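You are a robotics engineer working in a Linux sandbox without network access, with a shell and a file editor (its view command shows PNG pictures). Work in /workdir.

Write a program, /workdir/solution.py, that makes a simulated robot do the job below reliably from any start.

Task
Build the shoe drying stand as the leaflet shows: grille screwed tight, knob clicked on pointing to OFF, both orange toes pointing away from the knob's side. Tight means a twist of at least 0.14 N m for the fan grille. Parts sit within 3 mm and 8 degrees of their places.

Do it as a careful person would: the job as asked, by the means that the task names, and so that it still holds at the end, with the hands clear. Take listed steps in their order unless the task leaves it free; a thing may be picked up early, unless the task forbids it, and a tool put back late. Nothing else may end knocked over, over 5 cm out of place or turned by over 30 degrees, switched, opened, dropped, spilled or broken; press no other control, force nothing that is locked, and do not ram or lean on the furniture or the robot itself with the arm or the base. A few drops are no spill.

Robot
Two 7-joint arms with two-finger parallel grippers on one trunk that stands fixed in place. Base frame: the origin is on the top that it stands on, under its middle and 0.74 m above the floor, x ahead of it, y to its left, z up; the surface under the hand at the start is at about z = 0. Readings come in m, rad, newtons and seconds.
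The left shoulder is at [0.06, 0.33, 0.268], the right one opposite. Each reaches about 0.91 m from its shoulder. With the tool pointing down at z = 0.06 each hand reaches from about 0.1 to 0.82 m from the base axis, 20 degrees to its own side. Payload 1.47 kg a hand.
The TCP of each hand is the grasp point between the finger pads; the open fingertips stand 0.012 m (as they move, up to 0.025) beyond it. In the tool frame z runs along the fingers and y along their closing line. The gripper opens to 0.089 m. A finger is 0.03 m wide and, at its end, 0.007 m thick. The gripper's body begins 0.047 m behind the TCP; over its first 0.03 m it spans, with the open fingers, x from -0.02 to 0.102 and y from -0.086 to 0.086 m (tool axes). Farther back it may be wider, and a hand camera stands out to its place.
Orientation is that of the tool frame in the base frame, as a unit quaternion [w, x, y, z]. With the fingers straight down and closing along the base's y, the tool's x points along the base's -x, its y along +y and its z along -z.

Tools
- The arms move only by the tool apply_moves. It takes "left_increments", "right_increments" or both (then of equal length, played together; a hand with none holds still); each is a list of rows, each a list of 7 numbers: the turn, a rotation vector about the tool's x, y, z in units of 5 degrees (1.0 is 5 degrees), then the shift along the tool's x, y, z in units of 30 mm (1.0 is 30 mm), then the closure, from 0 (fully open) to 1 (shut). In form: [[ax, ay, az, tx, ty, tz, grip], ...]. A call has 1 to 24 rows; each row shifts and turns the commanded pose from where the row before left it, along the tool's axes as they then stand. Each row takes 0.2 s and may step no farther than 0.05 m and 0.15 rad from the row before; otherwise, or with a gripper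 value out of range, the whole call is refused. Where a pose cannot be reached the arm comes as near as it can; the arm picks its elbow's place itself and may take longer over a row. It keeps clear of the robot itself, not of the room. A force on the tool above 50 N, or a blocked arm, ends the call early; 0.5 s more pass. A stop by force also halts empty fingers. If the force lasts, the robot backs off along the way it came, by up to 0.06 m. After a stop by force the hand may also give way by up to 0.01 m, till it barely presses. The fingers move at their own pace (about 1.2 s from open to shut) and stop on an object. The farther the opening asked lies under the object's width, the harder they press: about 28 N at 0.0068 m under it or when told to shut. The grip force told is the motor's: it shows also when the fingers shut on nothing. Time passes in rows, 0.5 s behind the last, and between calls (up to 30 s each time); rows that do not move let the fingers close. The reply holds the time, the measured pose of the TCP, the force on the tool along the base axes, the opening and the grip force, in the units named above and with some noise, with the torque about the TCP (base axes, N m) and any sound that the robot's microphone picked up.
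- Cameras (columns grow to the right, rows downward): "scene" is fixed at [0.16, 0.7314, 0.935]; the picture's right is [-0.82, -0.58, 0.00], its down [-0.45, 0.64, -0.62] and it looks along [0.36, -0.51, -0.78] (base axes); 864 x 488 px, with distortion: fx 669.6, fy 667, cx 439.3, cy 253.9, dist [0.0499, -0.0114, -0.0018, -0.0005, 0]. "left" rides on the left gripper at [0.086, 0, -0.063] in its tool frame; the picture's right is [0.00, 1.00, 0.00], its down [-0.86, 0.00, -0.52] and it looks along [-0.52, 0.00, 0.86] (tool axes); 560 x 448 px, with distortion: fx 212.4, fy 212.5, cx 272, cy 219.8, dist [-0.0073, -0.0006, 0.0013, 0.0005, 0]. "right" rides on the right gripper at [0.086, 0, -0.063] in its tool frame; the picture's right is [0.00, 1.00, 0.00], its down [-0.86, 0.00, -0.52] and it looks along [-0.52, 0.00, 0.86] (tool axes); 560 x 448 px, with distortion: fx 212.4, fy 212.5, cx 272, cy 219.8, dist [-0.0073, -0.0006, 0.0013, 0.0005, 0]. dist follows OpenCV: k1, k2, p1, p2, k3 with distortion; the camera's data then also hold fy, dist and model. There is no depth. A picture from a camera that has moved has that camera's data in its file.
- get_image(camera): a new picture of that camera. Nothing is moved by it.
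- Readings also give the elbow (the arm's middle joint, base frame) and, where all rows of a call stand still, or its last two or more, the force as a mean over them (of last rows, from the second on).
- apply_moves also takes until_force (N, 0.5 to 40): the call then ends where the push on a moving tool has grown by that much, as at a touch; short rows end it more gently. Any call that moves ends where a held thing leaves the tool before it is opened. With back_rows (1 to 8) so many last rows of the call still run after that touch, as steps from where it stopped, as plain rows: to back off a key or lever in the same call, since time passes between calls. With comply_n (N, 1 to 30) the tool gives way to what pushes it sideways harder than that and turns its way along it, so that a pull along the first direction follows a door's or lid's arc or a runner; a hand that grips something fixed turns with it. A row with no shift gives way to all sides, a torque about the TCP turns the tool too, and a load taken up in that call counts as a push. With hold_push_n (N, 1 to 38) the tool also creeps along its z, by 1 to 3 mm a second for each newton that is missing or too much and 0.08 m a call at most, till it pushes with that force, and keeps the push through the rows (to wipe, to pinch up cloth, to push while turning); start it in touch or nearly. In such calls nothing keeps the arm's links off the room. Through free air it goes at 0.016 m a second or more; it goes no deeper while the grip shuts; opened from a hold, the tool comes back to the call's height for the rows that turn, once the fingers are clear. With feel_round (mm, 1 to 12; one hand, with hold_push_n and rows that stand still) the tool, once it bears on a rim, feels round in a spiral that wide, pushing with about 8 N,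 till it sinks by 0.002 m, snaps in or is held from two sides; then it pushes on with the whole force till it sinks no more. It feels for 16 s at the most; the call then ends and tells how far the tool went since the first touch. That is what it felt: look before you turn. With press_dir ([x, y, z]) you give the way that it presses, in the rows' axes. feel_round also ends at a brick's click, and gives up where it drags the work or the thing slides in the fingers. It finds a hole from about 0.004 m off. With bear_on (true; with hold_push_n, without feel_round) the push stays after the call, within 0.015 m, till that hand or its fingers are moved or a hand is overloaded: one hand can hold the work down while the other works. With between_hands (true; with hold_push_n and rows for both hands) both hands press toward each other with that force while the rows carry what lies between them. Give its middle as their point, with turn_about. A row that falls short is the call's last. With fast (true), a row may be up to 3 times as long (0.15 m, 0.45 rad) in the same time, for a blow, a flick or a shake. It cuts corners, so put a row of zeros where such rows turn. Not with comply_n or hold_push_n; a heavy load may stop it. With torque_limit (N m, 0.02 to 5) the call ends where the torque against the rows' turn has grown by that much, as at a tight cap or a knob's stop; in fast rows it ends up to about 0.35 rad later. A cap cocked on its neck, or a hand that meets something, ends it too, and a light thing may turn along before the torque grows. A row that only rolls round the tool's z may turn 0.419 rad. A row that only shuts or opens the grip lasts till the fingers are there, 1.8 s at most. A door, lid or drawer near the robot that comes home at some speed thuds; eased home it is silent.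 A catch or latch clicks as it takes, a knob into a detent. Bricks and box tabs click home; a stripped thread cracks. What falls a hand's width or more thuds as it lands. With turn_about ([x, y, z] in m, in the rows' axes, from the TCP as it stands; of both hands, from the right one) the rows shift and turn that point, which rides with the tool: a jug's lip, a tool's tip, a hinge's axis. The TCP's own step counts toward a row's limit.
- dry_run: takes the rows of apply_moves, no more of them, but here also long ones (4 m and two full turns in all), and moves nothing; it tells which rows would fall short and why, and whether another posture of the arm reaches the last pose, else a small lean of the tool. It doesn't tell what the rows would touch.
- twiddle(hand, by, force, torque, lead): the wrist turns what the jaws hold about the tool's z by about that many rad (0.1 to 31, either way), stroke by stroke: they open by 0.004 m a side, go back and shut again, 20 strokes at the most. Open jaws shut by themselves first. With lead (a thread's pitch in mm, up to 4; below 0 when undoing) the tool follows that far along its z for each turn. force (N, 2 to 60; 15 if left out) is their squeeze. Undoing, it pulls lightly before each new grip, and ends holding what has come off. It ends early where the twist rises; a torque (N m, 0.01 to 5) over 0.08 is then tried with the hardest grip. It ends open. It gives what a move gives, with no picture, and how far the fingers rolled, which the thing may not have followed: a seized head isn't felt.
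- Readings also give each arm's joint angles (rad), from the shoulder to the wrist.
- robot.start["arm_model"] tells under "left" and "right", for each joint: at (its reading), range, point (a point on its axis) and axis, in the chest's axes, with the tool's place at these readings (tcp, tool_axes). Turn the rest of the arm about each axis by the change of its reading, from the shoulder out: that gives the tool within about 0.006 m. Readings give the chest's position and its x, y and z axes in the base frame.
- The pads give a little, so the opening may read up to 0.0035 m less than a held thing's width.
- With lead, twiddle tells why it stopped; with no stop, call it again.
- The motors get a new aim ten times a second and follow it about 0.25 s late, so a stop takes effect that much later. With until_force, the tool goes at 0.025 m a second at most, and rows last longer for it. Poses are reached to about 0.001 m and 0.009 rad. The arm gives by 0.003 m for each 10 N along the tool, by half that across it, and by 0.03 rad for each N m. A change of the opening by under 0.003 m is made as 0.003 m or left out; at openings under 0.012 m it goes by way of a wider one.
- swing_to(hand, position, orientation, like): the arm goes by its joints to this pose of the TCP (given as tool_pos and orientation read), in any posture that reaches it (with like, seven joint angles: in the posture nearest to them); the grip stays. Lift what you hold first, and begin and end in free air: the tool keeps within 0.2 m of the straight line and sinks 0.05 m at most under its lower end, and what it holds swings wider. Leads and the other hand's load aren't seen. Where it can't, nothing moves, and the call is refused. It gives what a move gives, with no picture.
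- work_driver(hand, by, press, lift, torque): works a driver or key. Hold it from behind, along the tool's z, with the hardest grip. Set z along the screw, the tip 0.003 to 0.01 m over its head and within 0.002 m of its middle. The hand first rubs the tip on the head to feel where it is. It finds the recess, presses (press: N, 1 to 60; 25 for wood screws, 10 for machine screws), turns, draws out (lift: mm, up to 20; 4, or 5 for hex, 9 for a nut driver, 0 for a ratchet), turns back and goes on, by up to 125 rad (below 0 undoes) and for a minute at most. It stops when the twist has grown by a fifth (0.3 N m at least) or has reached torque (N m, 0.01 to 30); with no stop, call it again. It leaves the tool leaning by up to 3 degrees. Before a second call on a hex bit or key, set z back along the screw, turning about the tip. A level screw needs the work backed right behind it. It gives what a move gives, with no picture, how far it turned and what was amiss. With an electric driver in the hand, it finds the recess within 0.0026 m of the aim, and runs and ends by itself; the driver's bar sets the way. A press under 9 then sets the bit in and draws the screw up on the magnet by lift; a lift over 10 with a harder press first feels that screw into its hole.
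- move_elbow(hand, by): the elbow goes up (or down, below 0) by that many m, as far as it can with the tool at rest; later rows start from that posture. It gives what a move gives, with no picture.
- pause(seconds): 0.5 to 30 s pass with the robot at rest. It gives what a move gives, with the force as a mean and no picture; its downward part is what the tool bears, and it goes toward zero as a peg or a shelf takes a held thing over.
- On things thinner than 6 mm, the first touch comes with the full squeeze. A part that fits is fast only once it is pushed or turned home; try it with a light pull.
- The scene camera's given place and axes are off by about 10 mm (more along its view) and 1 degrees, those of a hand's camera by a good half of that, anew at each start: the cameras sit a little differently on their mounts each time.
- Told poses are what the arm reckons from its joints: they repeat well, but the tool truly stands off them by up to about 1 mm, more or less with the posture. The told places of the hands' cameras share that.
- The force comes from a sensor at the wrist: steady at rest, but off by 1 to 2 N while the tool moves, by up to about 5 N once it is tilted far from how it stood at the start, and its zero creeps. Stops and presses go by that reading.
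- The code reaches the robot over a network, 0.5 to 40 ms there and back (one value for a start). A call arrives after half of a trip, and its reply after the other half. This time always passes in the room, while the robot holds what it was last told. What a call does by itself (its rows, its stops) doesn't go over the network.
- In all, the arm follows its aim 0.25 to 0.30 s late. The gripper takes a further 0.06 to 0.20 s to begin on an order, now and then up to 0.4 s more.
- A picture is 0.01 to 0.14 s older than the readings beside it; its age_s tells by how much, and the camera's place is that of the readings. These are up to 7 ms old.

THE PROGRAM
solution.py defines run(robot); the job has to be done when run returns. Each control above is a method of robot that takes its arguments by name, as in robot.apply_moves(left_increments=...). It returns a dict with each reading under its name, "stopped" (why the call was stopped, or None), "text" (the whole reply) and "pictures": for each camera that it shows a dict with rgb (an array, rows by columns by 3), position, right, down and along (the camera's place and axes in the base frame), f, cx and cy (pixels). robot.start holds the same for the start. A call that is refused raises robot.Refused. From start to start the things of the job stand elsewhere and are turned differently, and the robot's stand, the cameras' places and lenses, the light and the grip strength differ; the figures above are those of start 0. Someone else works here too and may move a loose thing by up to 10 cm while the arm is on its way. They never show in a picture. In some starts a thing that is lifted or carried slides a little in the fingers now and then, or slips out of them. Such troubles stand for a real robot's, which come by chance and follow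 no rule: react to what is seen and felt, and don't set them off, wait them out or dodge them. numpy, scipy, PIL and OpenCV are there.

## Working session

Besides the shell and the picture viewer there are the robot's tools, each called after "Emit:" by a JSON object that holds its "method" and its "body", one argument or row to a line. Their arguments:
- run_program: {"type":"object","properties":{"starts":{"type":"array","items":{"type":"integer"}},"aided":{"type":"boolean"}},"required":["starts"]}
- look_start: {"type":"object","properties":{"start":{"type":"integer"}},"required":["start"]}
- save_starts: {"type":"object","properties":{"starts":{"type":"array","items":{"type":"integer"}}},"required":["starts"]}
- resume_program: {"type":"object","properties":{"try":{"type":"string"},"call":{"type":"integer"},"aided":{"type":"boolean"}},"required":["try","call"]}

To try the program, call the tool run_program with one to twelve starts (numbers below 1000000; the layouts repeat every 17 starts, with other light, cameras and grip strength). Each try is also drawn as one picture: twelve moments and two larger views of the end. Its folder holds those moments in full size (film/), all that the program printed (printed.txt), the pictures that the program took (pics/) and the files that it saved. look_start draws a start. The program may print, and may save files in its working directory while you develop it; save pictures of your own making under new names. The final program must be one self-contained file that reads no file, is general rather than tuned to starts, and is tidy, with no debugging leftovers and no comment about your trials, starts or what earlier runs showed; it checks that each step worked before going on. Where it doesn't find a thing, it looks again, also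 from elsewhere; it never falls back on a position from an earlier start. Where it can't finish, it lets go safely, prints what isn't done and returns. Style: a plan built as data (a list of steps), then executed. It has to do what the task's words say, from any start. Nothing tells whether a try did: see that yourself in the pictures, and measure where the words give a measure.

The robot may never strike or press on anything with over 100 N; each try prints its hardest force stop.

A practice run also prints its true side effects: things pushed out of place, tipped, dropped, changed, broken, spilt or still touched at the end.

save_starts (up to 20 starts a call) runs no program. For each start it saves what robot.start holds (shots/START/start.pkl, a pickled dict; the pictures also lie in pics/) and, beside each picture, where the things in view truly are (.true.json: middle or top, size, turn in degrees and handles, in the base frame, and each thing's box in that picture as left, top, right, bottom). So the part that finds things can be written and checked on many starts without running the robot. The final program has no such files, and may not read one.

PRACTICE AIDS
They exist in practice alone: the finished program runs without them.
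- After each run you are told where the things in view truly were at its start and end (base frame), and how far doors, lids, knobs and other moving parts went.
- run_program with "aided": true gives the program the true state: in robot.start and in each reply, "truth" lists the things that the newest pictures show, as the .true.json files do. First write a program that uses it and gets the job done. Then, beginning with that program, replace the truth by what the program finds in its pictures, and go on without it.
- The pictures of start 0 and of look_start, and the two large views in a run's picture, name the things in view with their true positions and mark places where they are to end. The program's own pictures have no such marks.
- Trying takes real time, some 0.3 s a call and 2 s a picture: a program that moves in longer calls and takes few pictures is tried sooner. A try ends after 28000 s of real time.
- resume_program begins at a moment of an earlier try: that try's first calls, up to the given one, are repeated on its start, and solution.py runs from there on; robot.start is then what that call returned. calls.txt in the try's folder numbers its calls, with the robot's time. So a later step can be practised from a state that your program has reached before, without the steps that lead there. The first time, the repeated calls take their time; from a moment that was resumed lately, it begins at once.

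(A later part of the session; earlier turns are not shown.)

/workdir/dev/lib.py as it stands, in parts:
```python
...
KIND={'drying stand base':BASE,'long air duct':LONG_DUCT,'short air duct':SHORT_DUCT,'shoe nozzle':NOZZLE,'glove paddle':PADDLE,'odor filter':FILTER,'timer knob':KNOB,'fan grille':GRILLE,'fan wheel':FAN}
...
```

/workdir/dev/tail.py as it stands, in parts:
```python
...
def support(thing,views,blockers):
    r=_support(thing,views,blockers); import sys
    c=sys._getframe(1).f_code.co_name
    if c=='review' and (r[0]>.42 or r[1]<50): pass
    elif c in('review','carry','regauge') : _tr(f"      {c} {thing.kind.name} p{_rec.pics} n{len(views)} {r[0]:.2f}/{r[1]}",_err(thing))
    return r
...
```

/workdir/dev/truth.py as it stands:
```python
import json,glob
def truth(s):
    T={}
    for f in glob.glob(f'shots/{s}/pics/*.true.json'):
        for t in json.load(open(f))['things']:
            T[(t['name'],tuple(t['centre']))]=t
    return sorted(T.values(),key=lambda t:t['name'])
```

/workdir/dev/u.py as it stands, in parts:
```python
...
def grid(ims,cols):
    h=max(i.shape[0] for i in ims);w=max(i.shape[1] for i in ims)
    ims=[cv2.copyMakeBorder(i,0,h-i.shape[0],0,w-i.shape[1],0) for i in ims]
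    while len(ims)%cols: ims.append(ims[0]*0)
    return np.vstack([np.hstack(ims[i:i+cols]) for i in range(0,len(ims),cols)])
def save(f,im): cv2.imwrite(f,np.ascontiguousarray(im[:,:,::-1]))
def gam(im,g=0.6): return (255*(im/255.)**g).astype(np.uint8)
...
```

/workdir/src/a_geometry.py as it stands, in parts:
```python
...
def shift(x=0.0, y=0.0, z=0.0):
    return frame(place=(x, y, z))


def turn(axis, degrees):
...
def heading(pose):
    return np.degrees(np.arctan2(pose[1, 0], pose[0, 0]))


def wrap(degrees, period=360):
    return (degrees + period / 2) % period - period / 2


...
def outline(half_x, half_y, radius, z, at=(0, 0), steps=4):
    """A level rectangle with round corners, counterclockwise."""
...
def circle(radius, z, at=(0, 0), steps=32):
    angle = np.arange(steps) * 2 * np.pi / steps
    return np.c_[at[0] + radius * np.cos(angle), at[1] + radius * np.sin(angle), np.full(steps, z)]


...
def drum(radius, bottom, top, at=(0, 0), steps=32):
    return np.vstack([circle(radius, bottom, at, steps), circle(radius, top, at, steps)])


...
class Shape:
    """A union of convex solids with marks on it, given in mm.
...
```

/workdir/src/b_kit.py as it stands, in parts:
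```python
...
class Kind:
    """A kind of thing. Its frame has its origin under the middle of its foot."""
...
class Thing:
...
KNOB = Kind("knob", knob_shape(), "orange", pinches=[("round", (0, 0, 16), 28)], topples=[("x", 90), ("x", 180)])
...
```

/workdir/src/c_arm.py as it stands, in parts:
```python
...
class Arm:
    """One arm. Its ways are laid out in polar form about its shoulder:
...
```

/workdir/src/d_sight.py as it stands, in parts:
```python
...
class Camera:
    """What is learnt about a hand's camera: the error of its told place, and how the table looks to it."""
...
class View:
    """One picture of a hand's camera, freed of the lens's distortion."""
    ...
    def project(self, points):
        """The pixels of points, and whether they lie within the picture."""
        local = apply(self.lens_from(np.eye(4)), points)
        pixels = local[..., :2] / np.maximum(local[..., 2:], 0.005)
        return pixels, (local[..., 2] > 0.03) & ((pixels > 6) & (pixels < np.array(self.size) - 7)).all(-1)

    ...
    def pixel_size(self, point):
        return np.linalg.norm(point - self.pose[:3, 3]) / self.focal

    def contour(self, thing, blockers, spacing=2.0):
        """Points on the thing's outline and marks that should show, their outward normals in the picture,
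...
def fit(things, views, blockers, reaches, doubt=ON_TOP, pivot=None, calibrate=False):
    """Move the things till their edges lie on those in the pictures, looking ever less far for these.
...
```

```bash
cd /workdir && cat runs/015_start0/trace.txt | grep -v "hold_push_n': 1," | sed 's/stopped in row.*hand)://; s/the [a-z]* tool went since the first touch/went/; s/; the.*$//' | cut -c1-200
```

```text
SURVEY
TAKE #38 t=60.1 fan wheel left [ 0.36 12.68  0.05 -0.   -0.   17.32] cost 0.0
    held p16 w=0.0133 err=[-0.9  1.   0. ] yaw=0 tilt=0 grip [ 0.5 -0.  47.8]
  INSERT fan wheel [  0.5  -34.32   0.1   -0.    -0.    14.04] home z=0.0998
      regauge fan wheel p17 n1 0.49/99 err=[0.6 0.4 0.9] yaw=0 tilt=0
      regauge fan wheel p17 n1 0.40/97 err=[-0.1  0.6 -0.2] yaw=0 tilt=0
    #57 l {'until_force': 6} z=0.0997 F=[0.7, 0.6, 0.6] M=[0.06, -0.11, 0.0] w=0.0133  force
    #58 l {'hold_push_n': 12, 'comply_n': 2} z=0.0996 F=[0.1, -0.1, 10.7] M=[0.14, -0.02, -0.05] w=0.0133
    gauge fan wheel p18 0.6 sup=0.84 err=[-0.1  0.5  0.6] yaw=0 tilt=0
TAKE #62 t=102.8 grille left [  0.24 -64.22   0.03  -0.    -0.     4.22] cost 0.2
    held p20 w=0.0593 err=[-0.8  1.2 -0. ] yaw=0 tilt=0 grip [-0.1  0.6 27.8]
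  INSERT grille [  0.5  -34.31   0.1   -0.    -0.     5.2 ] home z=0.0988
      regauge grille p21 n1 0.67/682 err=[-0.5  0.9  0.3] yaw=0 tilt=0
      regauge grille p21 n1 0.66/684 err=[-0.2  0.7  0.6] yaw=0 tilt=0
    gauge grille p22 6.1 sup=0.80 err=[0.  0.8 0.1] yaw=0 tilt=0
TAKE #83 t=124.8 grille left [  0.5  -34.32   0.1   -0.    -0.     4.32] cost 1.2
    held p24 w=0.0593 err=[-0.1  0.9  0.1] yaw=0 tilt=0 grip [ 0.6  0.8 28. ]
    #91 l {'hold_push_n': 6, 'comply_n': 3, 'torque_limit': 0.22} z=0.1042 F=[-0.2, 1.6, 8.0] M=[0.11, 0.08, 0.03] w=0.0593
    #92 l {'by': 15, 'force': 20, 'torque': 0.22, 'lead': 3} z=0.0974 F=[-0.3, 0.1, -0.1] M=[-0.02, -0.03, -0.01] w=0.0733 fingers rolled: 11.1 strokes: 6 stopped: the twist at the wrist rose to the t
    gauge grille p25 0.8 sup=0.81 err=[0.9 0.8 0.8] yaw=0 tilt=0
TAKE #95 t=191.9 knob left [  0.33 -39.87   0.03  -0.     0.   -35.13] cost 0.2
    held p27 w=0.0277 err=[-0.1  0.7 -0. ] yaw=-4.6 tilt=0 grip [ 0.   0.8 30.7]
  INSERT knob [  0.52 -41.74   0.08   0.19   0.45  72.96] home z=0.0827
      regauge knob p28 n1 0.63/67 err=[ 0.6 -0.1 -0.2] yaw=-5.4 tilt=1
      regauge knob p28 n1 0.55/68 err=[ 0.6 -0.1  0.4] yaw=-5.4 tilt=1
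    #112 l {'until_force': 6} z=0.0958 F=[-0.4, -0.2, 0.4] M=[0.0, -0.02, 0.0] w=0.0277  force
    #113 l {'hold_push_n': 12, 'comply_n': 2} z=0.0956 F=[-1.3, -0.2, 11.9] M=[0.03, -0.02, 0.0] w=0.0277
    #115 l {'hold_push_n': 16, 'feel_round': 4} z=0.0839 F=[-0.7, 0.1, 1.4] M=[0.0, -0.03, 0.0] w=0.0277 went: [0.0026, 0.0018, -0.0118]  it sank and bears again, or is held from two sides
    gauge knob p29 1.1 sup=0.78 err=[ 0.8  1.1 -0.9] yaw=-5.1 tilt=0
    #126 r {'until_force': 4} z=0.0961 F=[0.0, -0.2, 0.5] M=[0.01, 0.03, 0.0] w=0.0  force
    #127 r {'hold_push_n': 15, 'comply_n': 2} z=0.0958 F=[-0.8, -0.8, 14.9] M=[-0.04, 0.05, 0.01] w=0.0
    #129 r {'hold_push_n': 24, 'comply_n': 2} z=0.0947 F=[-1.8, -2.1, 23.7] M=[-0.04, 0.06, 0.01] w=0.0 heard: snap
    gauge knob p31 -0.3 sup=0.77 err=[ 0.4  0.6 -0.3] yaw=-5.7 tilt=0
TAKE #133 t=255.8 filter left [  0.51 -55.6    0.05  -0.    -0.    33.95] cost 0.0
    held p33 w=0.0122 err=[-0.5  1.1 -0. ] yaw=0.3 tilt=0 grip [-0.3  0.3 52.1]
  INSERT filter [  0.47 -26.61   0.1   -0.26  -0.02  19.69] home z=0.1041
      regauge filter p34 n1 0.65/70 err=[-1.2  0.8  0. ] yaw=0.4 tilt=0
      regauge filter p34 n1 0.65/67 err=[-1.6  0.9 -0.5] yaw=0.3 tilt=0
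    #152 l {'until_force': 6} z=0.1229 F=[-0.8, -0.3, -0.1] M=[0.08, -0.04, 0.01] w=0.0122  force
    #153 l {'hold_push_n': 12, 'comply_n': 2} z=0.1065 F=[-0.5, -0.1, 7.3] M=[0.03, -0.06, 0.01] w=0.0122
    #155 l {'hold_push_n': 16, 'feel_round': 4} z=0.1042 F=[-0.4, 0.0, 0.8] M=[0.03, -0.07, 0.01] w=0.0122 went: [0.0001, 0.0011, -0.0021]  it sank and bears again, or is held from two sides
    gauge filter p35 0.4 sup=0.76 err=[-0.1  1.4  0.4] yaw=0.0 tilt=1
TAKE #158 t=301.1 long duct left [ 0.44  5.53  0.08 -0.   -0.   24.87] cost 0.0
    held p37 w=0.0338 err=[-1.3  0.2 -0. ] yaw=0.1 tilt=0 grip [-1.1  0.7 82.2]
  INSERT front long duct [  0.45 -19.71   0.13  -0.    -0.    12.95] home z=0.1342
      regauge long duct p38 n1 0.60/176 err=[-1.   0.5  0.1] yaw=0.2 tilt=0
      regauge long duct p38 n1 0.52/177 err=[-1.7  0.6 -0.4] yaw=0.2 tilt=0
    #176 l {'hold_push_n': 12, 'comply_n': 2} z=0.1336 F=[-0.7, 2.3, 11.7] M=[0.02, -0.06, 0.04] w=0.0338
    gauge front long duct p39 0.5 sup=0.78 err=[-0.6  0.5  0.5] yaw=0.4 tilt=0
TAKE #180 t=325.9 long duct right [ 0.31 58.96  0.08 -0.    0.   -5.92] cost 0.0
    held p41 w=0.0338 err=[-0.1 -1.2 -0. ] yaw=0.1 tilt=0 grip [-0.6  0.7 82. ]
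  INSERT front long duct [  0.46  32.83   0.13   0.16   0.2  -39.58] home z=0.1340
      regauge long duct p42 n1 0.67/176 err=[-0.2 -0.4  0.1] yaw=0.6 tilt=0
      regauge long duct p42 n1 0.62/176 err=[-0.4 -0.3  0.4] yaw=0.6 tilt=0
    #200 r {'hold_push_n': 12, 'comply_n': 2} z=0.1344 F=[0.1, -1.6, 11.7] M=[-0.25, 0.29, 0.03] w=0.0338
    gauge front long duct p43 0.4 sup=0.78 err=[ 0.1 -0.4  0.4] yaw=-1.0 tilt=0
TAKE #204 t=358.9 long duct left [ 0.24 -4.36  0.08 -0.   -0.   43.12] cost 0.2
    held p45 w=0.0338 err=[ 0.6 -0.4  0. ] yaw=0.5 tilt=0 grip [-0.1  0.8 82.4]
  INSERT rear long duct [  0.55 -24.65   0.13  -0.12  -0.23  17.81] home z=0.1344
      regauge long duct p46 n1 0.62/180 err=[-0.   0.3  0.4] yaw=0.0 tilt=0
      regauge long duct p46 n1 0.38/178 err=[-0.4  0.3 -1.1] yaw=0.0 tilt=0
    #224 l {'hold_push_n': 12, 'comply_n': 2} z=0.1334 F=[-2.5, 0.8, 12.1] M=[-0.07, 0.27, 0.05] w=0.0338
    gauge rear long duct p47 1.5 sup=0.70 err=[0.8 0.1 1.5] yaw=1.1 tilt=0
TAKE #228 t=394.2 long duct right [ 0.22 33.2   0.08 -0.   -0.   18.07] cost 0.5
    held p49 w=0.0338 err=[ 0.7 -0.2 -0. ] yaw=-0.2 tilt=0 grip [ 0.6  1.  82.1]
  INSERT rear long duct [  0.57  32.57   0.13   0.2   -0.16 -39.36] home z=0.1341
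      regauge long duct p50 n1 0.69/179 err=[-0.2 -0.5  0.3] yaw=0.5 tilt=0
      regauge long duct p50 n1 0.69/180 err=[-0.3 -0.5  0.3] yaw=0.5 tilt=0
    #247 r {'until_force': 6} z=0.1474 F=[-0.7, -0.8, 0.2] M=[-0.05, 0.12, -0.01] w=0.0338  force
    #248 r {'hold_push_n': 12, 'comply_n': 2} z=0.1342 F=[-0.4, -0.9, 12.1] M=[0.05, 0.28, 0.03] w=0.0338
    gauge rear long duct p51 2.3 sup=0.65 err=[ 1.4 -0.3  2.3] yaw=-0.8 tilt=0
TAKE #252 t=430.7 short duct left [ 0.39 -9.54  0.06 -0.   -0.    5.51] cost 0.5
    held p53 w=0.0338 err=[-0.6  1.  -0.5] yaw=-0.1 tilt=0 grip [-1.2  0.6 58.1]
  INSERT short duct [  0.55 -24.54   0.19  -0.07  -0.14  17.69] home z=0.1901
      regauge short duct p54 n1 0.67/161 err=[-0.4 -0.1  0.3] yaw=0.5 tilt=0
      regauge short duct p54 n1 0.62/159 err=[-1.   0.  -0.1] yaw=0.5 tilt=0
    #270 l {'until_force': 6} z=0.2057 F=[-0.6, -0.3, 0.1] M=[0.0, -0.06, 0.0] w=0.0338  force
    #271 l {'hold_push_n': 12, 'comply_n': 2} z=0.2054 F=[-0.7, -0.9, 12.7] M=[-0.05, 0.15, 0.0] w=0.0338
    #273 l {'hold_push_n': 16, 'feel_round': 4} z=0.19 F=[-2.1, -0.4, 8.4] M=[0.02, 0.04, 0.01] w=0.0338 went: [-0.0001, 0.0003, 0.0]
    gauge short duct p55 1.6 sup=0.75 err=[1.1 0.5 1.1] yaw=1.3 tilt=0
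TAKE #276 t=484.6 short duct left [  0.63 -52.13   0.06  -0.     0.   -32.3 ] cost 0.5
    held p57 w=0.0338 err=[ 0.   0.8 -0.5] yaw=0.7 tilt=0 grip [ 0.1  0.9 57.9]
  INSERT short duct [  0.6  -36.02   0.19   0.14  -0.29  28.96] home z=0.1899
      regauge short duct p58 n1 0.75/163 err=[0.7 0.1 0.5] yaw=0.1 tilt=0
      regauge short duct p58 n1 0.73/161 err=[0.6 0.2 0.5] yaw=0.1 tilt=0
    #293 l {'hold_push_n': 12, 'comply_n': 2} z=0.1901 F=[-1.9, 0.6, 11.6] M=[0.06, -0.09, -0.01] w=0.0338
    gauge short duct p59 1.1 sup=0.74 err=[0.5 0.2 0.6] yaw=1.2 tilt=0
TAKE #297 t=510.7 nozzle right [  0.41  -0.19   0.05   0.    -0.   110.9 ] cost 0.2
    held p61 w=0.0338 err=[ 0.4 -0.5  0.1] yaw=-0.8 tilt=0 grip [-3.1  0.1 52. ]
  INSERT nozzle [  0.58  32.44   0.24   0.12   0.11 -38.92] home z=0.2390
      regauge nozzle p62 n1 0.84/337 err=[-0.5 -0.5  0.6] yaw=-0.7 tilt=0
      regauge nozzle p62 n1 0.66/353 err=[-0.7 -0.4 -0.1] yaw=-0.7 tilt=0
    #316 r {'until_force': 6} z=0.2548 F=[0.1, -0.6, 0.4] M=[0.05, 0.07, 0.01] w=0.0338  force
    #317 r {'hold_push_n': 12, 'comply_n': 2} z=0.2542 F=[0.1, -0.9, 11.8] M=[0.1, 0.28, 0.02] w=0.0338
    #319 r {'hold_push_n': 16, 'feel_round': 4} z=0.2543 F=[0.6, -0.6, 7.8] M=[0.16, 0.19, 0.02] w=0.0338 went: [-0.001, 0.0003, 0.0]
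!!! TROUBLE #319 p62 the nozzle does not go in
  SETDOWN [ 0.36 63.74  0.05 -0.27  0.21 -9.36]
      regauge nozzle p63 n1 0.74/356 err=[0. 0. 0.] yaw=0.2 tilt=0
      regauge nozzle p63 n1 0.74/336 err=[-0.2 -0.2 -0.3] yaw=0.2 tilt=0
    #325 r {'until_force': 3} z=0.0521 F=[0.3, -0.9, 0.6] M=[0.09, 0.06, 0.01] w=0.0338  force
TAKE #328 t=576.8 nozzle left [  0.37 -64.87   0.05   0.    -0.   119.9 ] cost 0.3
    held p66 w=0.0338 err=[ 1.1 -0.2  0.2] yaw=0.2 tilt=0 grip [-3.2  1.2 51.1]
  INSERT nozzle [  0.6  -35.74   0.24   0.29   0.16  29.36] home z=0.2381
      regauge nozzle p67 n1 0.83/333 err=[-0.8  0.1 -0.7] yaw=0.3 tilt=1
      regauge nozzle p67 n1 0.80/331 err=[-1.3  0.2 -1. ] yaw=0.3 tilt=1
    #346 l {'until_force': 6} z=0.2535 F=[-0.6, 0.2, 0.4] M=[-0.03, -0.04, -0.01] w=0.0338  force
    #347 l {'hold_push_n': 12, 'comply_n': 2} z=0.2527 F=[-0.8, 0.3, 12.2] M=[-0.12, 0.14, 0.0] w=0.0338
    #349 l {'hold_push_n': 16, 'feel_round': 4} z=0.2528 F=[-0.4, -0.7, 7.2] M=[-0.12, 0.06, 0.01] w=0.0338 went: [-0.0007, 0.0003, 0.0]
!!! TROUBLE #349 p67 the nozzle does not go in
  SETDOWN [  0.36 -63.2    0.05  -0.07   0.    -2.99]
      regauge nozzle p68 n1 0.82/332 err=[-1.1  2.2 -0.8] yaw=-0.2 tilt=0
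      regauge nozzle p68 n1 0.74/330 err=[-1.2  2.3 -1.3] yaw=-0.2 tilt=0
    #355 l {'until_force': 3} z=0.0504 F=[-0.4, 0.1, 0.5] M=[0.0, -0.1, -0.01] w=0.0338  force
TAKE #358 t=638.3 nozzle left [  0.36 -63.47   0.05  -0.     0.    -2.58] cost 0.0
    held p71 w=0.0338 err=[-0.8  1.1  0.2] yaw=0.7 tilt=0 grip [-3.2  1.3 50.9]
  INSERT nozzle [  0.55 -24.31   0.24   0.41  -0.2   17.84] home z=0.2379
      regauge nozzle p72 n1 0.84/332 err=[-0.7 -0.2  0.7] yaw=0.3 tilt=1
      regauge nozzle p72 n1 0.70/333 err=[-0.9 -0.1  0.4] yaw=0.3 tilt=1
    #375 l {'until_force': 6} z=0.2544 F=[-0.2, -0.3, 0.9] M=[-0.04, -0.01, 0.0] w=0.0338  force
    #376 l {'hold_push_n': 12, 'comply_n': 2} z=0.2535 F=[-0.1, 0.4, 11.8] M=[-0.02, 0.19, -0.02] w=0.0338
    #378 l {'hold_push_n': 16, 'feel_round': 4} z=0.2537 F=[-0.4, 0.0, 7.3] M=[0.04, 0.05, -0.01] w=0.0338 went: [-0.0015, 0.0004, 0.0001]
!!! TROUBLE #378 p72 the nozzle does not go in
  SETDOWN [  0.36 -63.17   0.05  -0.08  -0.31  -3.02]
      regauge nozzle p73 n1 0.81/331 err=[-0.1  0.1  0.6] yaw=0.6 tilt=1
      regauge nozzle p73 n1 0.75/331 err=[-0.   0.   0.5] yaw=0.6 tilt=1
    #384 l {'until_force': 3} z=0.0513 F=[-0.6, 0.2, 0.8] M=[-0.01, -0.12, 0.0] w=0.0338  force
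TAKE #387 t=687.7 nozzle right [ 0.38 64.74  0.05 -0.   -0.   49.02] cost 0.0
    held p76 w=0.0338 err=[1.2 0.2 0.2] yaw=0.4 tilt=0 grip [ 2.6  0.6 51.7]
  INSERT nozzle [  0.58  32.09   0.24   0.22  -0.01 141.32] home z=0.2387
      regauge nozzle p77 n1 0.73/269 err=[0.8 0.8 0.5] yaw=0.1 tilt=1
      regauge nozzle p77 n1 0.69/270 err=[0.9 0.8 0.3] yaw=0.1 tilt=1
    #407 r {'hold_push_n': 12, 'comply_n': 2} z=0.2388 F=[-0.4, -1.9, 11.4] M=[-0.12, 0.09, 0.01] w=0.0338
    gauge nozzle p78 -1.3 sup=0.83 err=[ 1.9  0.7 -1.2] yaw=0.0 tilt=0
TAKE #411 t=727.3 nozzle right [ 0.48 49.4   0.05 -0.   -0.   18.72] cost 0.5
    held p80 w=0.0338 err=[ 0.3 -0.1  0.1] yaw=-0.0 tilt=0 grip [ 2.7  0.3 52. ]
  INSERT nozzle [  0.66  40.74   0.24  -0.1   -0.13 132.42] home z=0.2390
      regauge nozzle p81 n1 0.70/268 err=[-0.   0.2  1.1] yaw=0.1 tilt=0
      regauge nozzle p81 n1 0.37/266 err=[0.1 0.1 0.3] yaw=0.1 tilt=0
    #428 r {'hold_push_n': 12, 'comply_n': 2} z=0.2388 F=[-1.0, -1.8, 12.2] M=[-0.01, 0.17, 0.02] w=0.0338
    gauge nozzle p82 -0.4 sup=0.82 err=[ 1.4  0.8 -0.3] yaw=-0.2 tilt=0
TAKE #432 t=755.4 paddle right [  0.31  28.47   0.07  -0.     0.   -38.36] cost 0.0
    held p84 w=0.016 err=[-0.1 -0.3 -0. ] yaw=-0.2 tilt=0 grip [-1.3  0.3 72.4]
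  INSERT paddle [ 0.46 32.86  0.2   0.09 -0.07 50.36] home z=0.2044
      regauge paddle p85 n1 0.75/73 err=[0.3 0.6 0.7] yaw=0.4 tilt=0
      regauge paddle p85 n1 0.67/70 err=[0.3 0.4 0.1] yaw=0.4 tilt=0
    #450 r {'hold_push_n': 12, 'comply_n': 2} z=0.2047 F=[-1.3, -1.1, 11.2] M=[0.06, 0.06, 0.0] w=0.016
    gauge paddle p86 1.2 sup=0.78 err=[0.3 0.7 1.2] yaw=0.4 tilt=0
TAKE #454 t=784.9 paddle left [  0.53   6.57   0.07  -0.     0.   -76.97] cost 0.0
    held p88 w=0.016 err=[-1.7  2.1 -0. ] yaw=0.1 tilt=0 grip [-0.3  0.7 72. ]
  INSERT paddle [  0.45 -19.77   0.2   -0.     0.   -77.02] home z=0.2040
      regauge paddle p89 n1 0.80/74 err=[-0.5  2.1  1.4] yaw=0.8 tilt=0
      regauge paddle p89 n1 0.67/70 err=[-0.4  2.5 -0.1] yaw=0.8 tilt=0
    #473 l {'hold_push_n': 12, 'comply_n': 2} z=0.2036 F=[-2.2, 0.8, 11.4] M=[0.0, -0.07, 0.01] w=0.016
    gauge paddle p90 -0.0 sup=0.82 err=[-0.4  1.4 -0. ] yaw=-0.6 tilt=0
LOOK AT [0.5  0.05 0.04]
    gauge grille p94 0.9 sup=0.75 err=[0.4 1.1 0.9] yaw=0 tilt=0
    gauge knob p94 0.1 sup=0.78 err=[0.  1.3 0.1] yaw=-2.5 tilt=0
    gauge filter p94 1.1 sup=0.72 err=[0.5 1.8 1.1] yaw=0.1 tilt=1
    gauge rear long duct p94 1.7 sup=0.72 err=[0.5 1.2 1.7] yaw=1.5 tilt=0
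    gauge rear long duct p94 0.0 sup=0.71 err=[0.3 1.1 0. ] yaw=2.1 tilt=0
    gauge front long duct p94 -0.0 sup=0.58 err=[-0.7  1.  -0. ] yaw=1.8 tilt=0
    gauge front long duct p94 0.0 sup=0.66 err=[0.5 0.9 0. ] yaw=-1.1 tilt=0
    gauge short duct p94 0.0 sup=0.65 err=[-0.1  1.4 -0.5] yaw=1.1 tilt=0
    gauge short duct p94 1.4 sup=0.75 err=[0.8 1.3 0.9] yaw=-0.8 tilt=0
    gauge nozzle p94 1.7 sup=0.68 err=[0.2 1.  1.8] yaw=-0.6 tilt=0
    gauge nozzle p94 0.5 sup=0.67 err=[0.1 1.  0.6] yaw=-0.2 tilt=0
    gauge paddle p94 1.2 sup=0.74 err=[-0.2  0.6  1.2] yaw=-0.1 tilt=0
    gauge paddle p94 1.1 sup=0.67 err=[0.1 0.5 1.1] yaw=0.5 tilt=0
```

View /workdir/runs/015_start0/film.png

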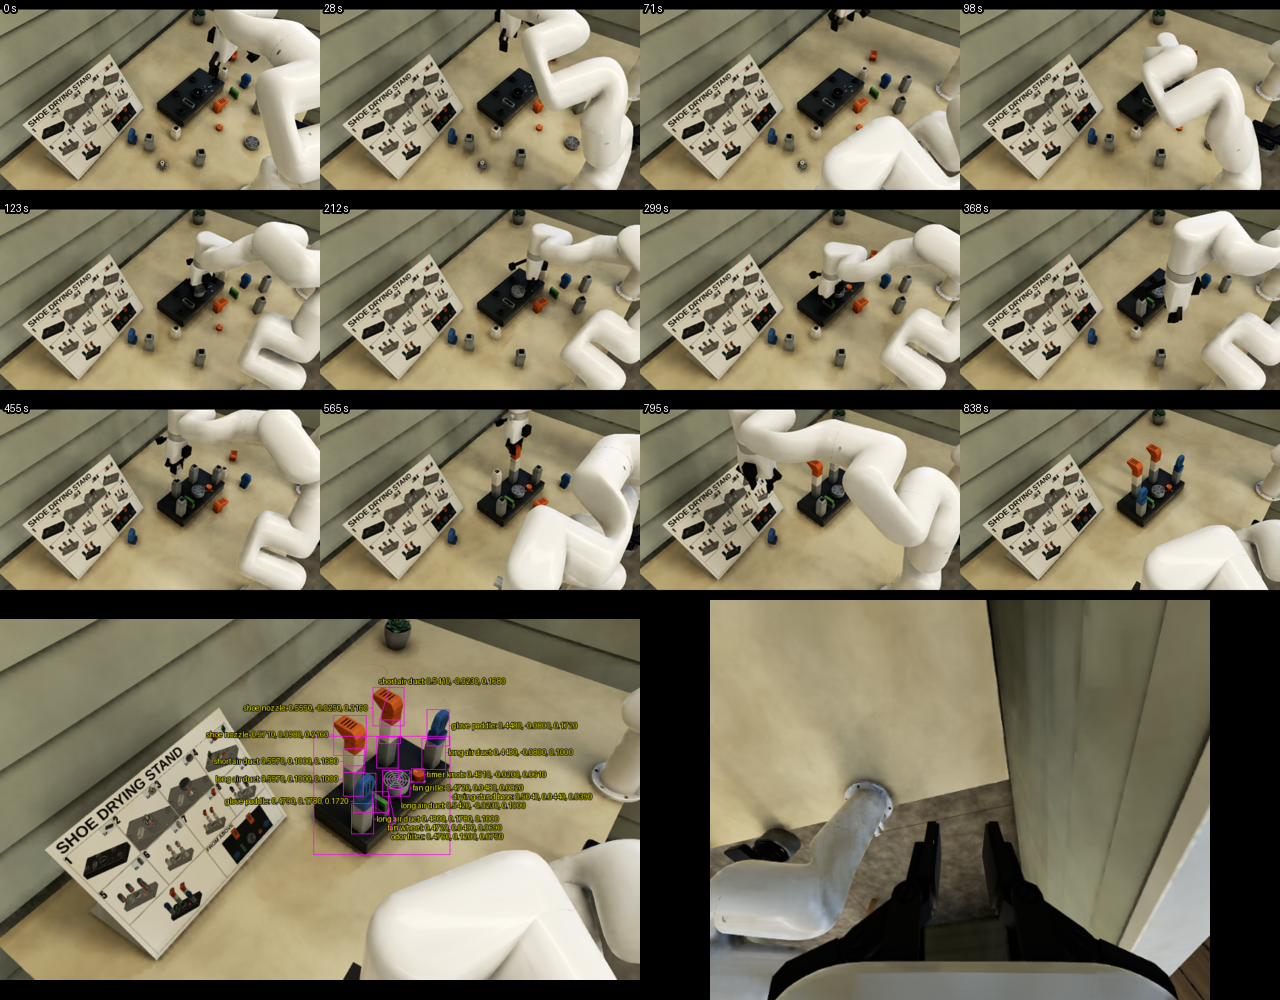

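```bash
cd /workdir && cat >> dev/lib.py <<'E'
class Run:
    def __init__(s,d):
        s.d=d=glob.glob(f'/workdir/runs/{d}*')[0];s.start,s.L=pickle.load(open(d+'/rec.pkl','rb'))
        s.cams={h:Camera(*c) for h,c in pickle.load(open(d+'/cams.pkl','rb')).items()}
        s.files=[f for f in sorted(glob.glob(d+'/pics/*.png'),key=lambda f:int(f.split('/')[-1].split('_')[0])) if not f.split('/')[-1].startswith('000')]
        s.shots=[];rd=dict(s.start);pics=rd['pictures']
        for n,kw,r in s.L:
            if isinstance(r,str): continue
            rd={**rd,**r}
            if n=='get_image': s.shots.append((kw['camera'],r['pictures'][kw['camera']],{**rd,'pictures':pics},r.get('truth')))
    def arm(s,p):
        h,pic,rd,_=s.shots[p-1];a=Arm(None,h,dict(s.start));a.readings=rd;return a
    def view(s,p):
        h,pic,rd,_=s.shots[p-1]
        return View({**pic,'rgb':cv2.imread(s.files[p-1])[:,:,::-1]},s.arm(p),s.cams[h])
    def truth(s,p,kind=None): return [t for t in s.shots[p-1][3] if kind is None or KIND.get(t['name']) is kind]
    def things(s,p,kind=None):
        out=[]
        for t in s.truth(p,kind):
            k=KIND.get(t['name'])
            if k:
                L=np.vstack(k.shape.solids);out.append(Thing(k,shift(*t['centre'])@turn('z',t['yaw'])@shift(*-(L.min(0)+L.max(0))/2)))
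        return out
E
cat > dev/t_knob.py <<'E'
from lib import *
R=Run('015')
print(R.truth(27,KNOB))
ims=[]
for p in (26,27,28,29,30,31,91,92,93,94):
    v=R.view(p);T=R.things(p,KNOB)
    if not T: continue
    t=T[0];y0=heading(t.pose)
    fit([t],[v],[],(5,4,3,2,2,2),doubt=np.array([.003,.003,0,0,0,.5]))
    print(p,round(wrap(heading(t.pose)-y0),1),support(t,[v],[]))
    c=v.project(t.middle)[0];z=int(round(0.0075/v.pixel_size(t.middle)*0+9));r=24
    x0,y0=int(c[0])-r,int(c[1])-r
    if x0<0 or y0<0: continue
    im=cv2.resize(u.gam(v.rgb[y0:y0+2*r,x0:x0+2*r],.8),None,fx=z,fy=z,interpolation=cv2.INTER_CUBIC)
    pts=v.contour(t,[],1)[0]
    for q in v.project(pts)[0]: cv2.circle(im,tuple(int(x) for x in (q-[x0,y0]+.5)*z),1,(0,255,0),-1)
    ims.append(im)
u.save('o.png',u.grid(ims[:8],4))
E
cd dev && python t_knob.py
```

```text
[{'name': 'timer knob', 'centre': [0.312, 0.119, 0.009], 'size': [0.028, 0.028, 0.018], 'yaw': 160.0, 'tilt': 0, 'foot_top_z': [0.0, 0.018]}]
26 -2.1 (np.float64(0.7439874328930667), 85)
27 -4.7 (np.float64(0.4614805661323674), 73)
28 -5.4 (np.float64(0.6190955877228024), 69)
29 -3.9 (np.float64(0.6527374267289962), 85)
30 -2.3 (np.float64(0.6180606458237577), 63)
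31 -5.4 (np.float64(0.6632744106199427), 88)
91 -1.0 (np.float64(0.7704296945193257), 40)
92 1.1 (np.float64(0.5295836011179523), 40)
93 0.5 (np.float64(0.6059973049655677), 37)
94 -1.9 (np.float64(0.6490609481222952), 38)
```

View /workdir/dev/o.png

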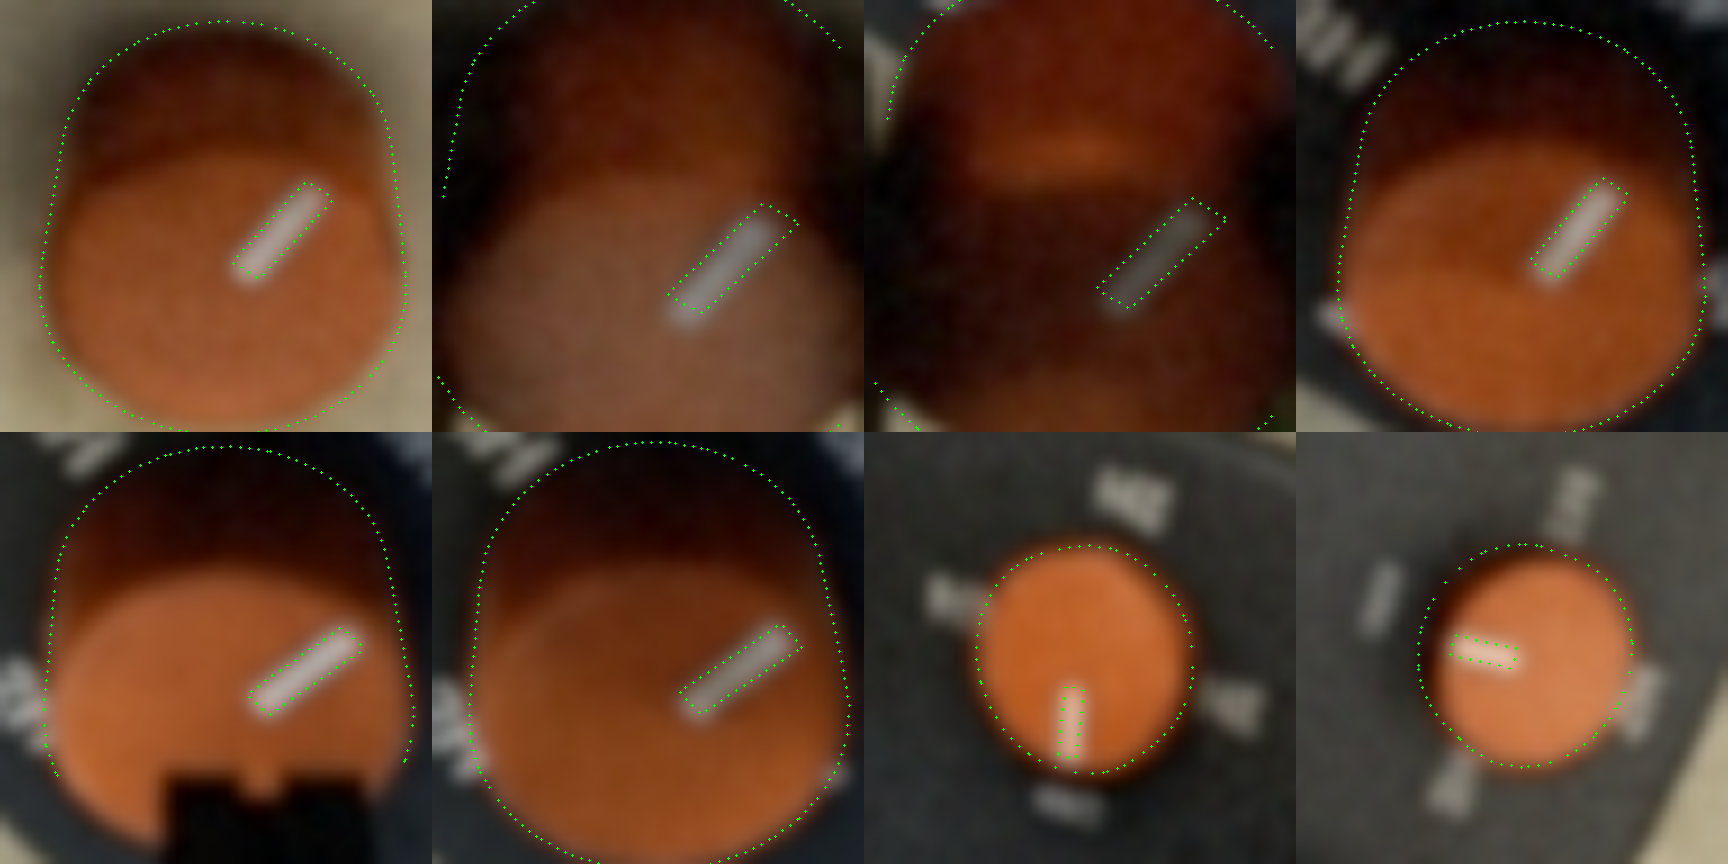

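```bash
cd /workdir && cat > dev/t_knob2.py <<'E'
from lib import *
R=Run('015')
import shutil
if not os.path.exists('/workdir/runs/014_start0/cams.pkl'): shutil.copy(R.d+'/cams.pkl','/workdir/runs/014_start0/cams.pkl')
R2=Run('014')
D=[(r.view(p),r.things(p,KNOB)[0]) for r,ps in ((R,(26,27,28,29,30,31,91,92,93,94)),(R2,(26,27,28,33,34,35,40,41,42,43,44))) for p in ps if r.things(p,KNOB)]
def test(z,c,h,r=14,bev=0,top=18,w=1.3):
    sol=np.vstack([circle(r,0),circle(r,top-bev),circle(r-bev,top)]) if bev else drum(r,0,top)
    k=Kind('k',Shape([sol],[(outline(w,h,0.1,z,(0,c),2),-1)]))
    E=[];S=[]
    for v,t0 in D:
        t=Thing(k,t0.pose)
        fit([t],[v],[],(5,4,3,2,2,2),doubt=np.array([.003,.003,0,0,0,.5]))
        E.append(wrap(heading(t.pose)-heading(t0.pose)));S.append(support(t,[v],[])[0])
    E=np.array(E);print(z,c,h,r,bev,top,w,'rms %.2f sup %.3f'%(np.sqrt((E**2).mean()),np.mean(S)),E.round().astype(int))
for z in (18,18.5,19,19.5): test(z,7.5,4.6)
for c,h in ((7,4.6),(7,5),(7.5,5),(8,5)): test(19,c,h)
for top in (17,17.5,18.5):
    for z in (top+.5,top+1): test(z,7.5,5,top=top)
for bev in (.7,1.5): test(18.5,7.5,5,bev=bev)
for r in (13.7,14.3): test(18.7,7.5,5,r=r)
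for w in (1,1.1,1.5): test(18.7,7.5,5,w=w)
E
cd dev && python t_knob2.py
```

```text
18 7.5 4.6 14 0 18 1.3 rms 4.38 sup 0.600 [-2 -5 -5 -4 -2 -5 -1  1  0 -2 -1 -3  2  6  8  8 -5 -8 -1 -5 -1]
18.5 7.5 4.6 14 0 18 1.3 rms 3.03 sup 0.611 [-1 -4 -3 -3 -1 -4  0  1  1 -1  0 -3  2  4  6  5 -4 -6  0 -4  0]
19 7.5 4.6 14 0 18 1.3 rms 1.92 sup 0.618 [ 1 -3 -2 -2  0 -2  0  1  1  0  0 -3  2  2  4  3 -2 -2  2 -2  1]
19.5 7.5 4.6 14 0 18 1.3 rms 1.51 sup 0.618 [ 2  0  0 -1  2 -1  1  1  2  1  0 -2  3  0  1 -1  0  0  4 -1  2]
19 7 4.6 14 0 18 1.3 rms 1.63 sup 0.616 [ 1 -1 -1 -2 -1 -2  1  1  1  0  0 -2  3  2  2  2 -2 -1  2 -2  0]
19 7 5 14 0 18 1.3 rms 1.73 sup 0.613 [ 1 -1 -1 -2 -1 -2  2  2 -1  1  0 -2  3  2  3  2 -2 -2  3 -2  0]
19 7.5 5 14 0 18 1.3 rms 1.92 sup 0.616 [ 1 -2 -1 -2  0 -2  1  2  0  1  0 -3  2  2  4  3 -2 -2  2 -2  1]
19 8 5 14 0 18 1.3 rms 2.03 sup 0.609 [ 1 -3 -2 -2  1 -2  1  2 -1  1  0 -3  2  2  4  3 -2 -3  2 -2  1]
17.5 7.5 5 14 0 17 1.3 rms 2.95 sup 0.666 [-2 -4 -4 -3 -3 -4  1  1  0 -1  0  0  0  4  5  4 -4 -3 -3 -3 -2]
18 7.5 5 14 0 17 1.3 rms 1.52 sup 0.674 [-1 -2 -2 -2 -2 -2  2  0  1 -1  0  0  0  3  2  1 -2 -1 -1 -2 -1]
18.0 7.5 5 14 0 17.5 1.3 rms 2.71 sup 0.647 [-1 -4 -4 -3 -2 -4  1  0  2  0  0 -1  1  4  5  3 -3 -4 -2 -3 -1]
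18.5 7.5 5 14 0 17.5 1.3 rms 1.48 sup 0.654 [ 0 -2 -2 -1 -1 -2  2  0  3  0  0 -1  1  2  2  0 -2 -1  0 -1  0]
19.0 7.5 5 14 0 18.5 1.3 rms 3.46 sup 0.576 [ 1 -4 -3 -3  0 -4  1  1  1  2 -1 -5  2  4  6  6 -4 -6  3 -4  1]
19.5 7.5 5 14 0 18.5 1.3 rms 2.69 sup 0.578 [ 1 -3  0 -2  1 -2  2  1  1  4 -1 -5  3  3  4  4 -2 -4  5 -2  1]
18.5 7.5 5 14 0.7 18 1.3 rms 0.99 sup 0.666 [ 0 -1 -1 -1 -1 -1  1  1  2  0  0  0  0  1  1  0 -1 -1  0 -1  0]
18.5 7.5 5 14 1.5 18 1.3 rms 1.28 sup 0.672 [ 1  1  0  0 -1  1  2  1  0  1  1  0  0 -1 -3 -2  2  2  1  1  0]
18.7 7.5 5 13.7 0 18 1.3 rms 1.64 sup 0.653 [-1 -2 -3 -2 -2 -2  1  0 -1 -2  0  0  0  2  3  1 -2 -2 -1 -2 -1]
18.7 7.5 5 14.3 0 18 1.3 rms 3.91 sup 0.545 [ 2 -5 -3 -3  1 -4  3  3 -1 -1 -2 -3  4  5  7  5 -5 -6  4 -4  3]
18.7 7.5 5 14 0 18 1 rms 2.41 sup 0.601 [ 0 -3 -3 -2 -1 -3  2  0 -1 -2  0 -2  3  3  5  4 -3 -3  1 -3 -1]
18.7 7.5 5 14 0 18 1.1 rms 2.30 sup 0.610 [ 0 -2 -3 -2 -1 -3  1  1  1 -1  0 -1  3  3  4  4 -3 -3  1 -3  0]
18.7 7.5 5 14 0 18 1.5 rms 2.86 sup 0.602 [-1 -4 -3 -2 -1 -2  1  1  0  0  0 -4  2  3  6  5 -3 -5  1 -3  0]
```

```bash
cd /workdir/dev && sed -i '/^for z in (18,18.5/,$d' t_knob2.py && cat >> t_knob2.py <<'E'
for bev in (.8,1,1.3):
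  for z in (18.1,18.4,18.7):
    for r in (13.8,14): test(z,7.3,4.8,bev=bev,r=r)
E
python t_knob2.py
```

```text
18.1 7.3 4.8 13.8 0.8 18 1.3 rms 1.66 sup 0.678 [-1 -2 -3 -2 -3 -1  2  1 -1  0  1  0  0  2  2  2 -1 -1 -1 -1 -2]
18.1 7.3 4.8 14 0.8 18 1.3 rms 1.77 sup 0.669 [-1 -3 -2 -2 -2 -2  1  0  2 -1  0  0  1  3  2  2 -2 -2 -1 -2 -1]
18.4 7.3 4.8 13.8 0.8 18 1.3 rms 1.06 sup 0.680 [ 0 -1 -2 -1 -2 -1  3  1 -1  0  1  0  0  1  0  0 -1  1  0 -1 -1]
18.4 7.3 4.8 14 0.8 18 1.3 rms 1.06 sup 0.669 [ 0 -2 -2 -1 -1 -1  1  0  2  0  0  0  1  1  1  0 -1  0  0 -1 -1]
18.7 7.3 4.8 13.8 0.8 18 1.3 rms 1.07 sup 0.678 [ 1  0 -1  0 -2  1  3  0  0  1  1  0  0  0 -1 -1  0  1  1  0  0]
18.7 7.3 4.8 14 0.8 18 1.3 rms 0.89 sup 0.667 [ 1  0  0 -1 -1  0  2  0  2  0  0  0  1  1 -1 -1  0  1  2  0  0]
18.1 7.3 4.8 13.8 1 18 1.3 rms 1.35 sup 0.675 [ 0 -1 -3 -1 -3  0  2  1  1 -1  0  0  0  2  1  1 -1  0 -2 -1 -1]
18.1 7.3 4.8 14 1 18 1.3 rms 1.37 sup 0.674 [-1 -2 -2 -1 -2 -2  1  0 -1 -1  0  0  0  2  2  1 -1 -1 -1 -1 -1]
18.4 7.3 4.8 13.8 1 18 1.3 rms 0.91 sup 0.676 [ 0  0 -2 -1 -2  1  2  1  1 -1  1  0  0  1  0  0  0  1  0  0 -1]
18.4 7.3 4.8 14 1 18 1.3 rms 0.77 sup 0.673 [ 0 -1 -1 -1 -2 -1  2  1  0  0  0  0  0  1  0 -1  0  1  0 -1  0]
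18.7 7.3 4.8 13.8 1 18 1.3 rms 1.26 sup 0.674 [ 1  1 -1  0 -1  2  2  0  2  0  1  0  0  0 -3 -2  1  2  1  1  0]
18.7 7.3 4.8 14 1 18 1.3 rms 0.98 sup 0.670 [ 1  0  0  0 -1  1  2  0  0  0  0  0  0  1 -2 -2  1  2  1  0  0]
18.1 7.3 4.8 13.8 1.3 18 1.3 rms 1.27 sup 0.670 [-1  0 -3 -1 -3  0  3  1  1 -1  1  0  0  1  0  1  0  1 -1  0 -1]
18.1 7.3 4.8 14 1.3 18 1.3 rms 0.96 sup 0.682 [ 0 -1 -2 -1 -2 -1  2  0  0  0  0  0  0  2  0  1  0  0 -1 -1 -1]
18.4 7.3 4.8 13.8 1.3 18 1.3 rms 1.41 sup 0.666 [ 0  1 -2  0 -3  2  3  0  1  1  1  0  0  0 -2 -1  1  3  0  1 -1]
18.4 7.3 4.8 14 1.3 18 1.3 rms 0.88 sup 0.679 [ 0  0 -1  0 -1  1  2  0  0  0  0  0  0  0 -2 -1  1  2  0  0  0]
18.7 7.3 4.8 13.8 1.3 18 1.3 rms 1.84 sup 0.658 [ 1  3 -1  1 -2  3  3  0  1  1  1  0  0 -1 -3 -2  2  3  1  2  0]
18.7 7.3 4.8 14 1.3 18 1.3 rms 1.44 sup 0.674 [ 1  1  0  0 -1  2  2  1  1  1  1  0  0 -1 -3 -3  2  3  1  1  1]
```

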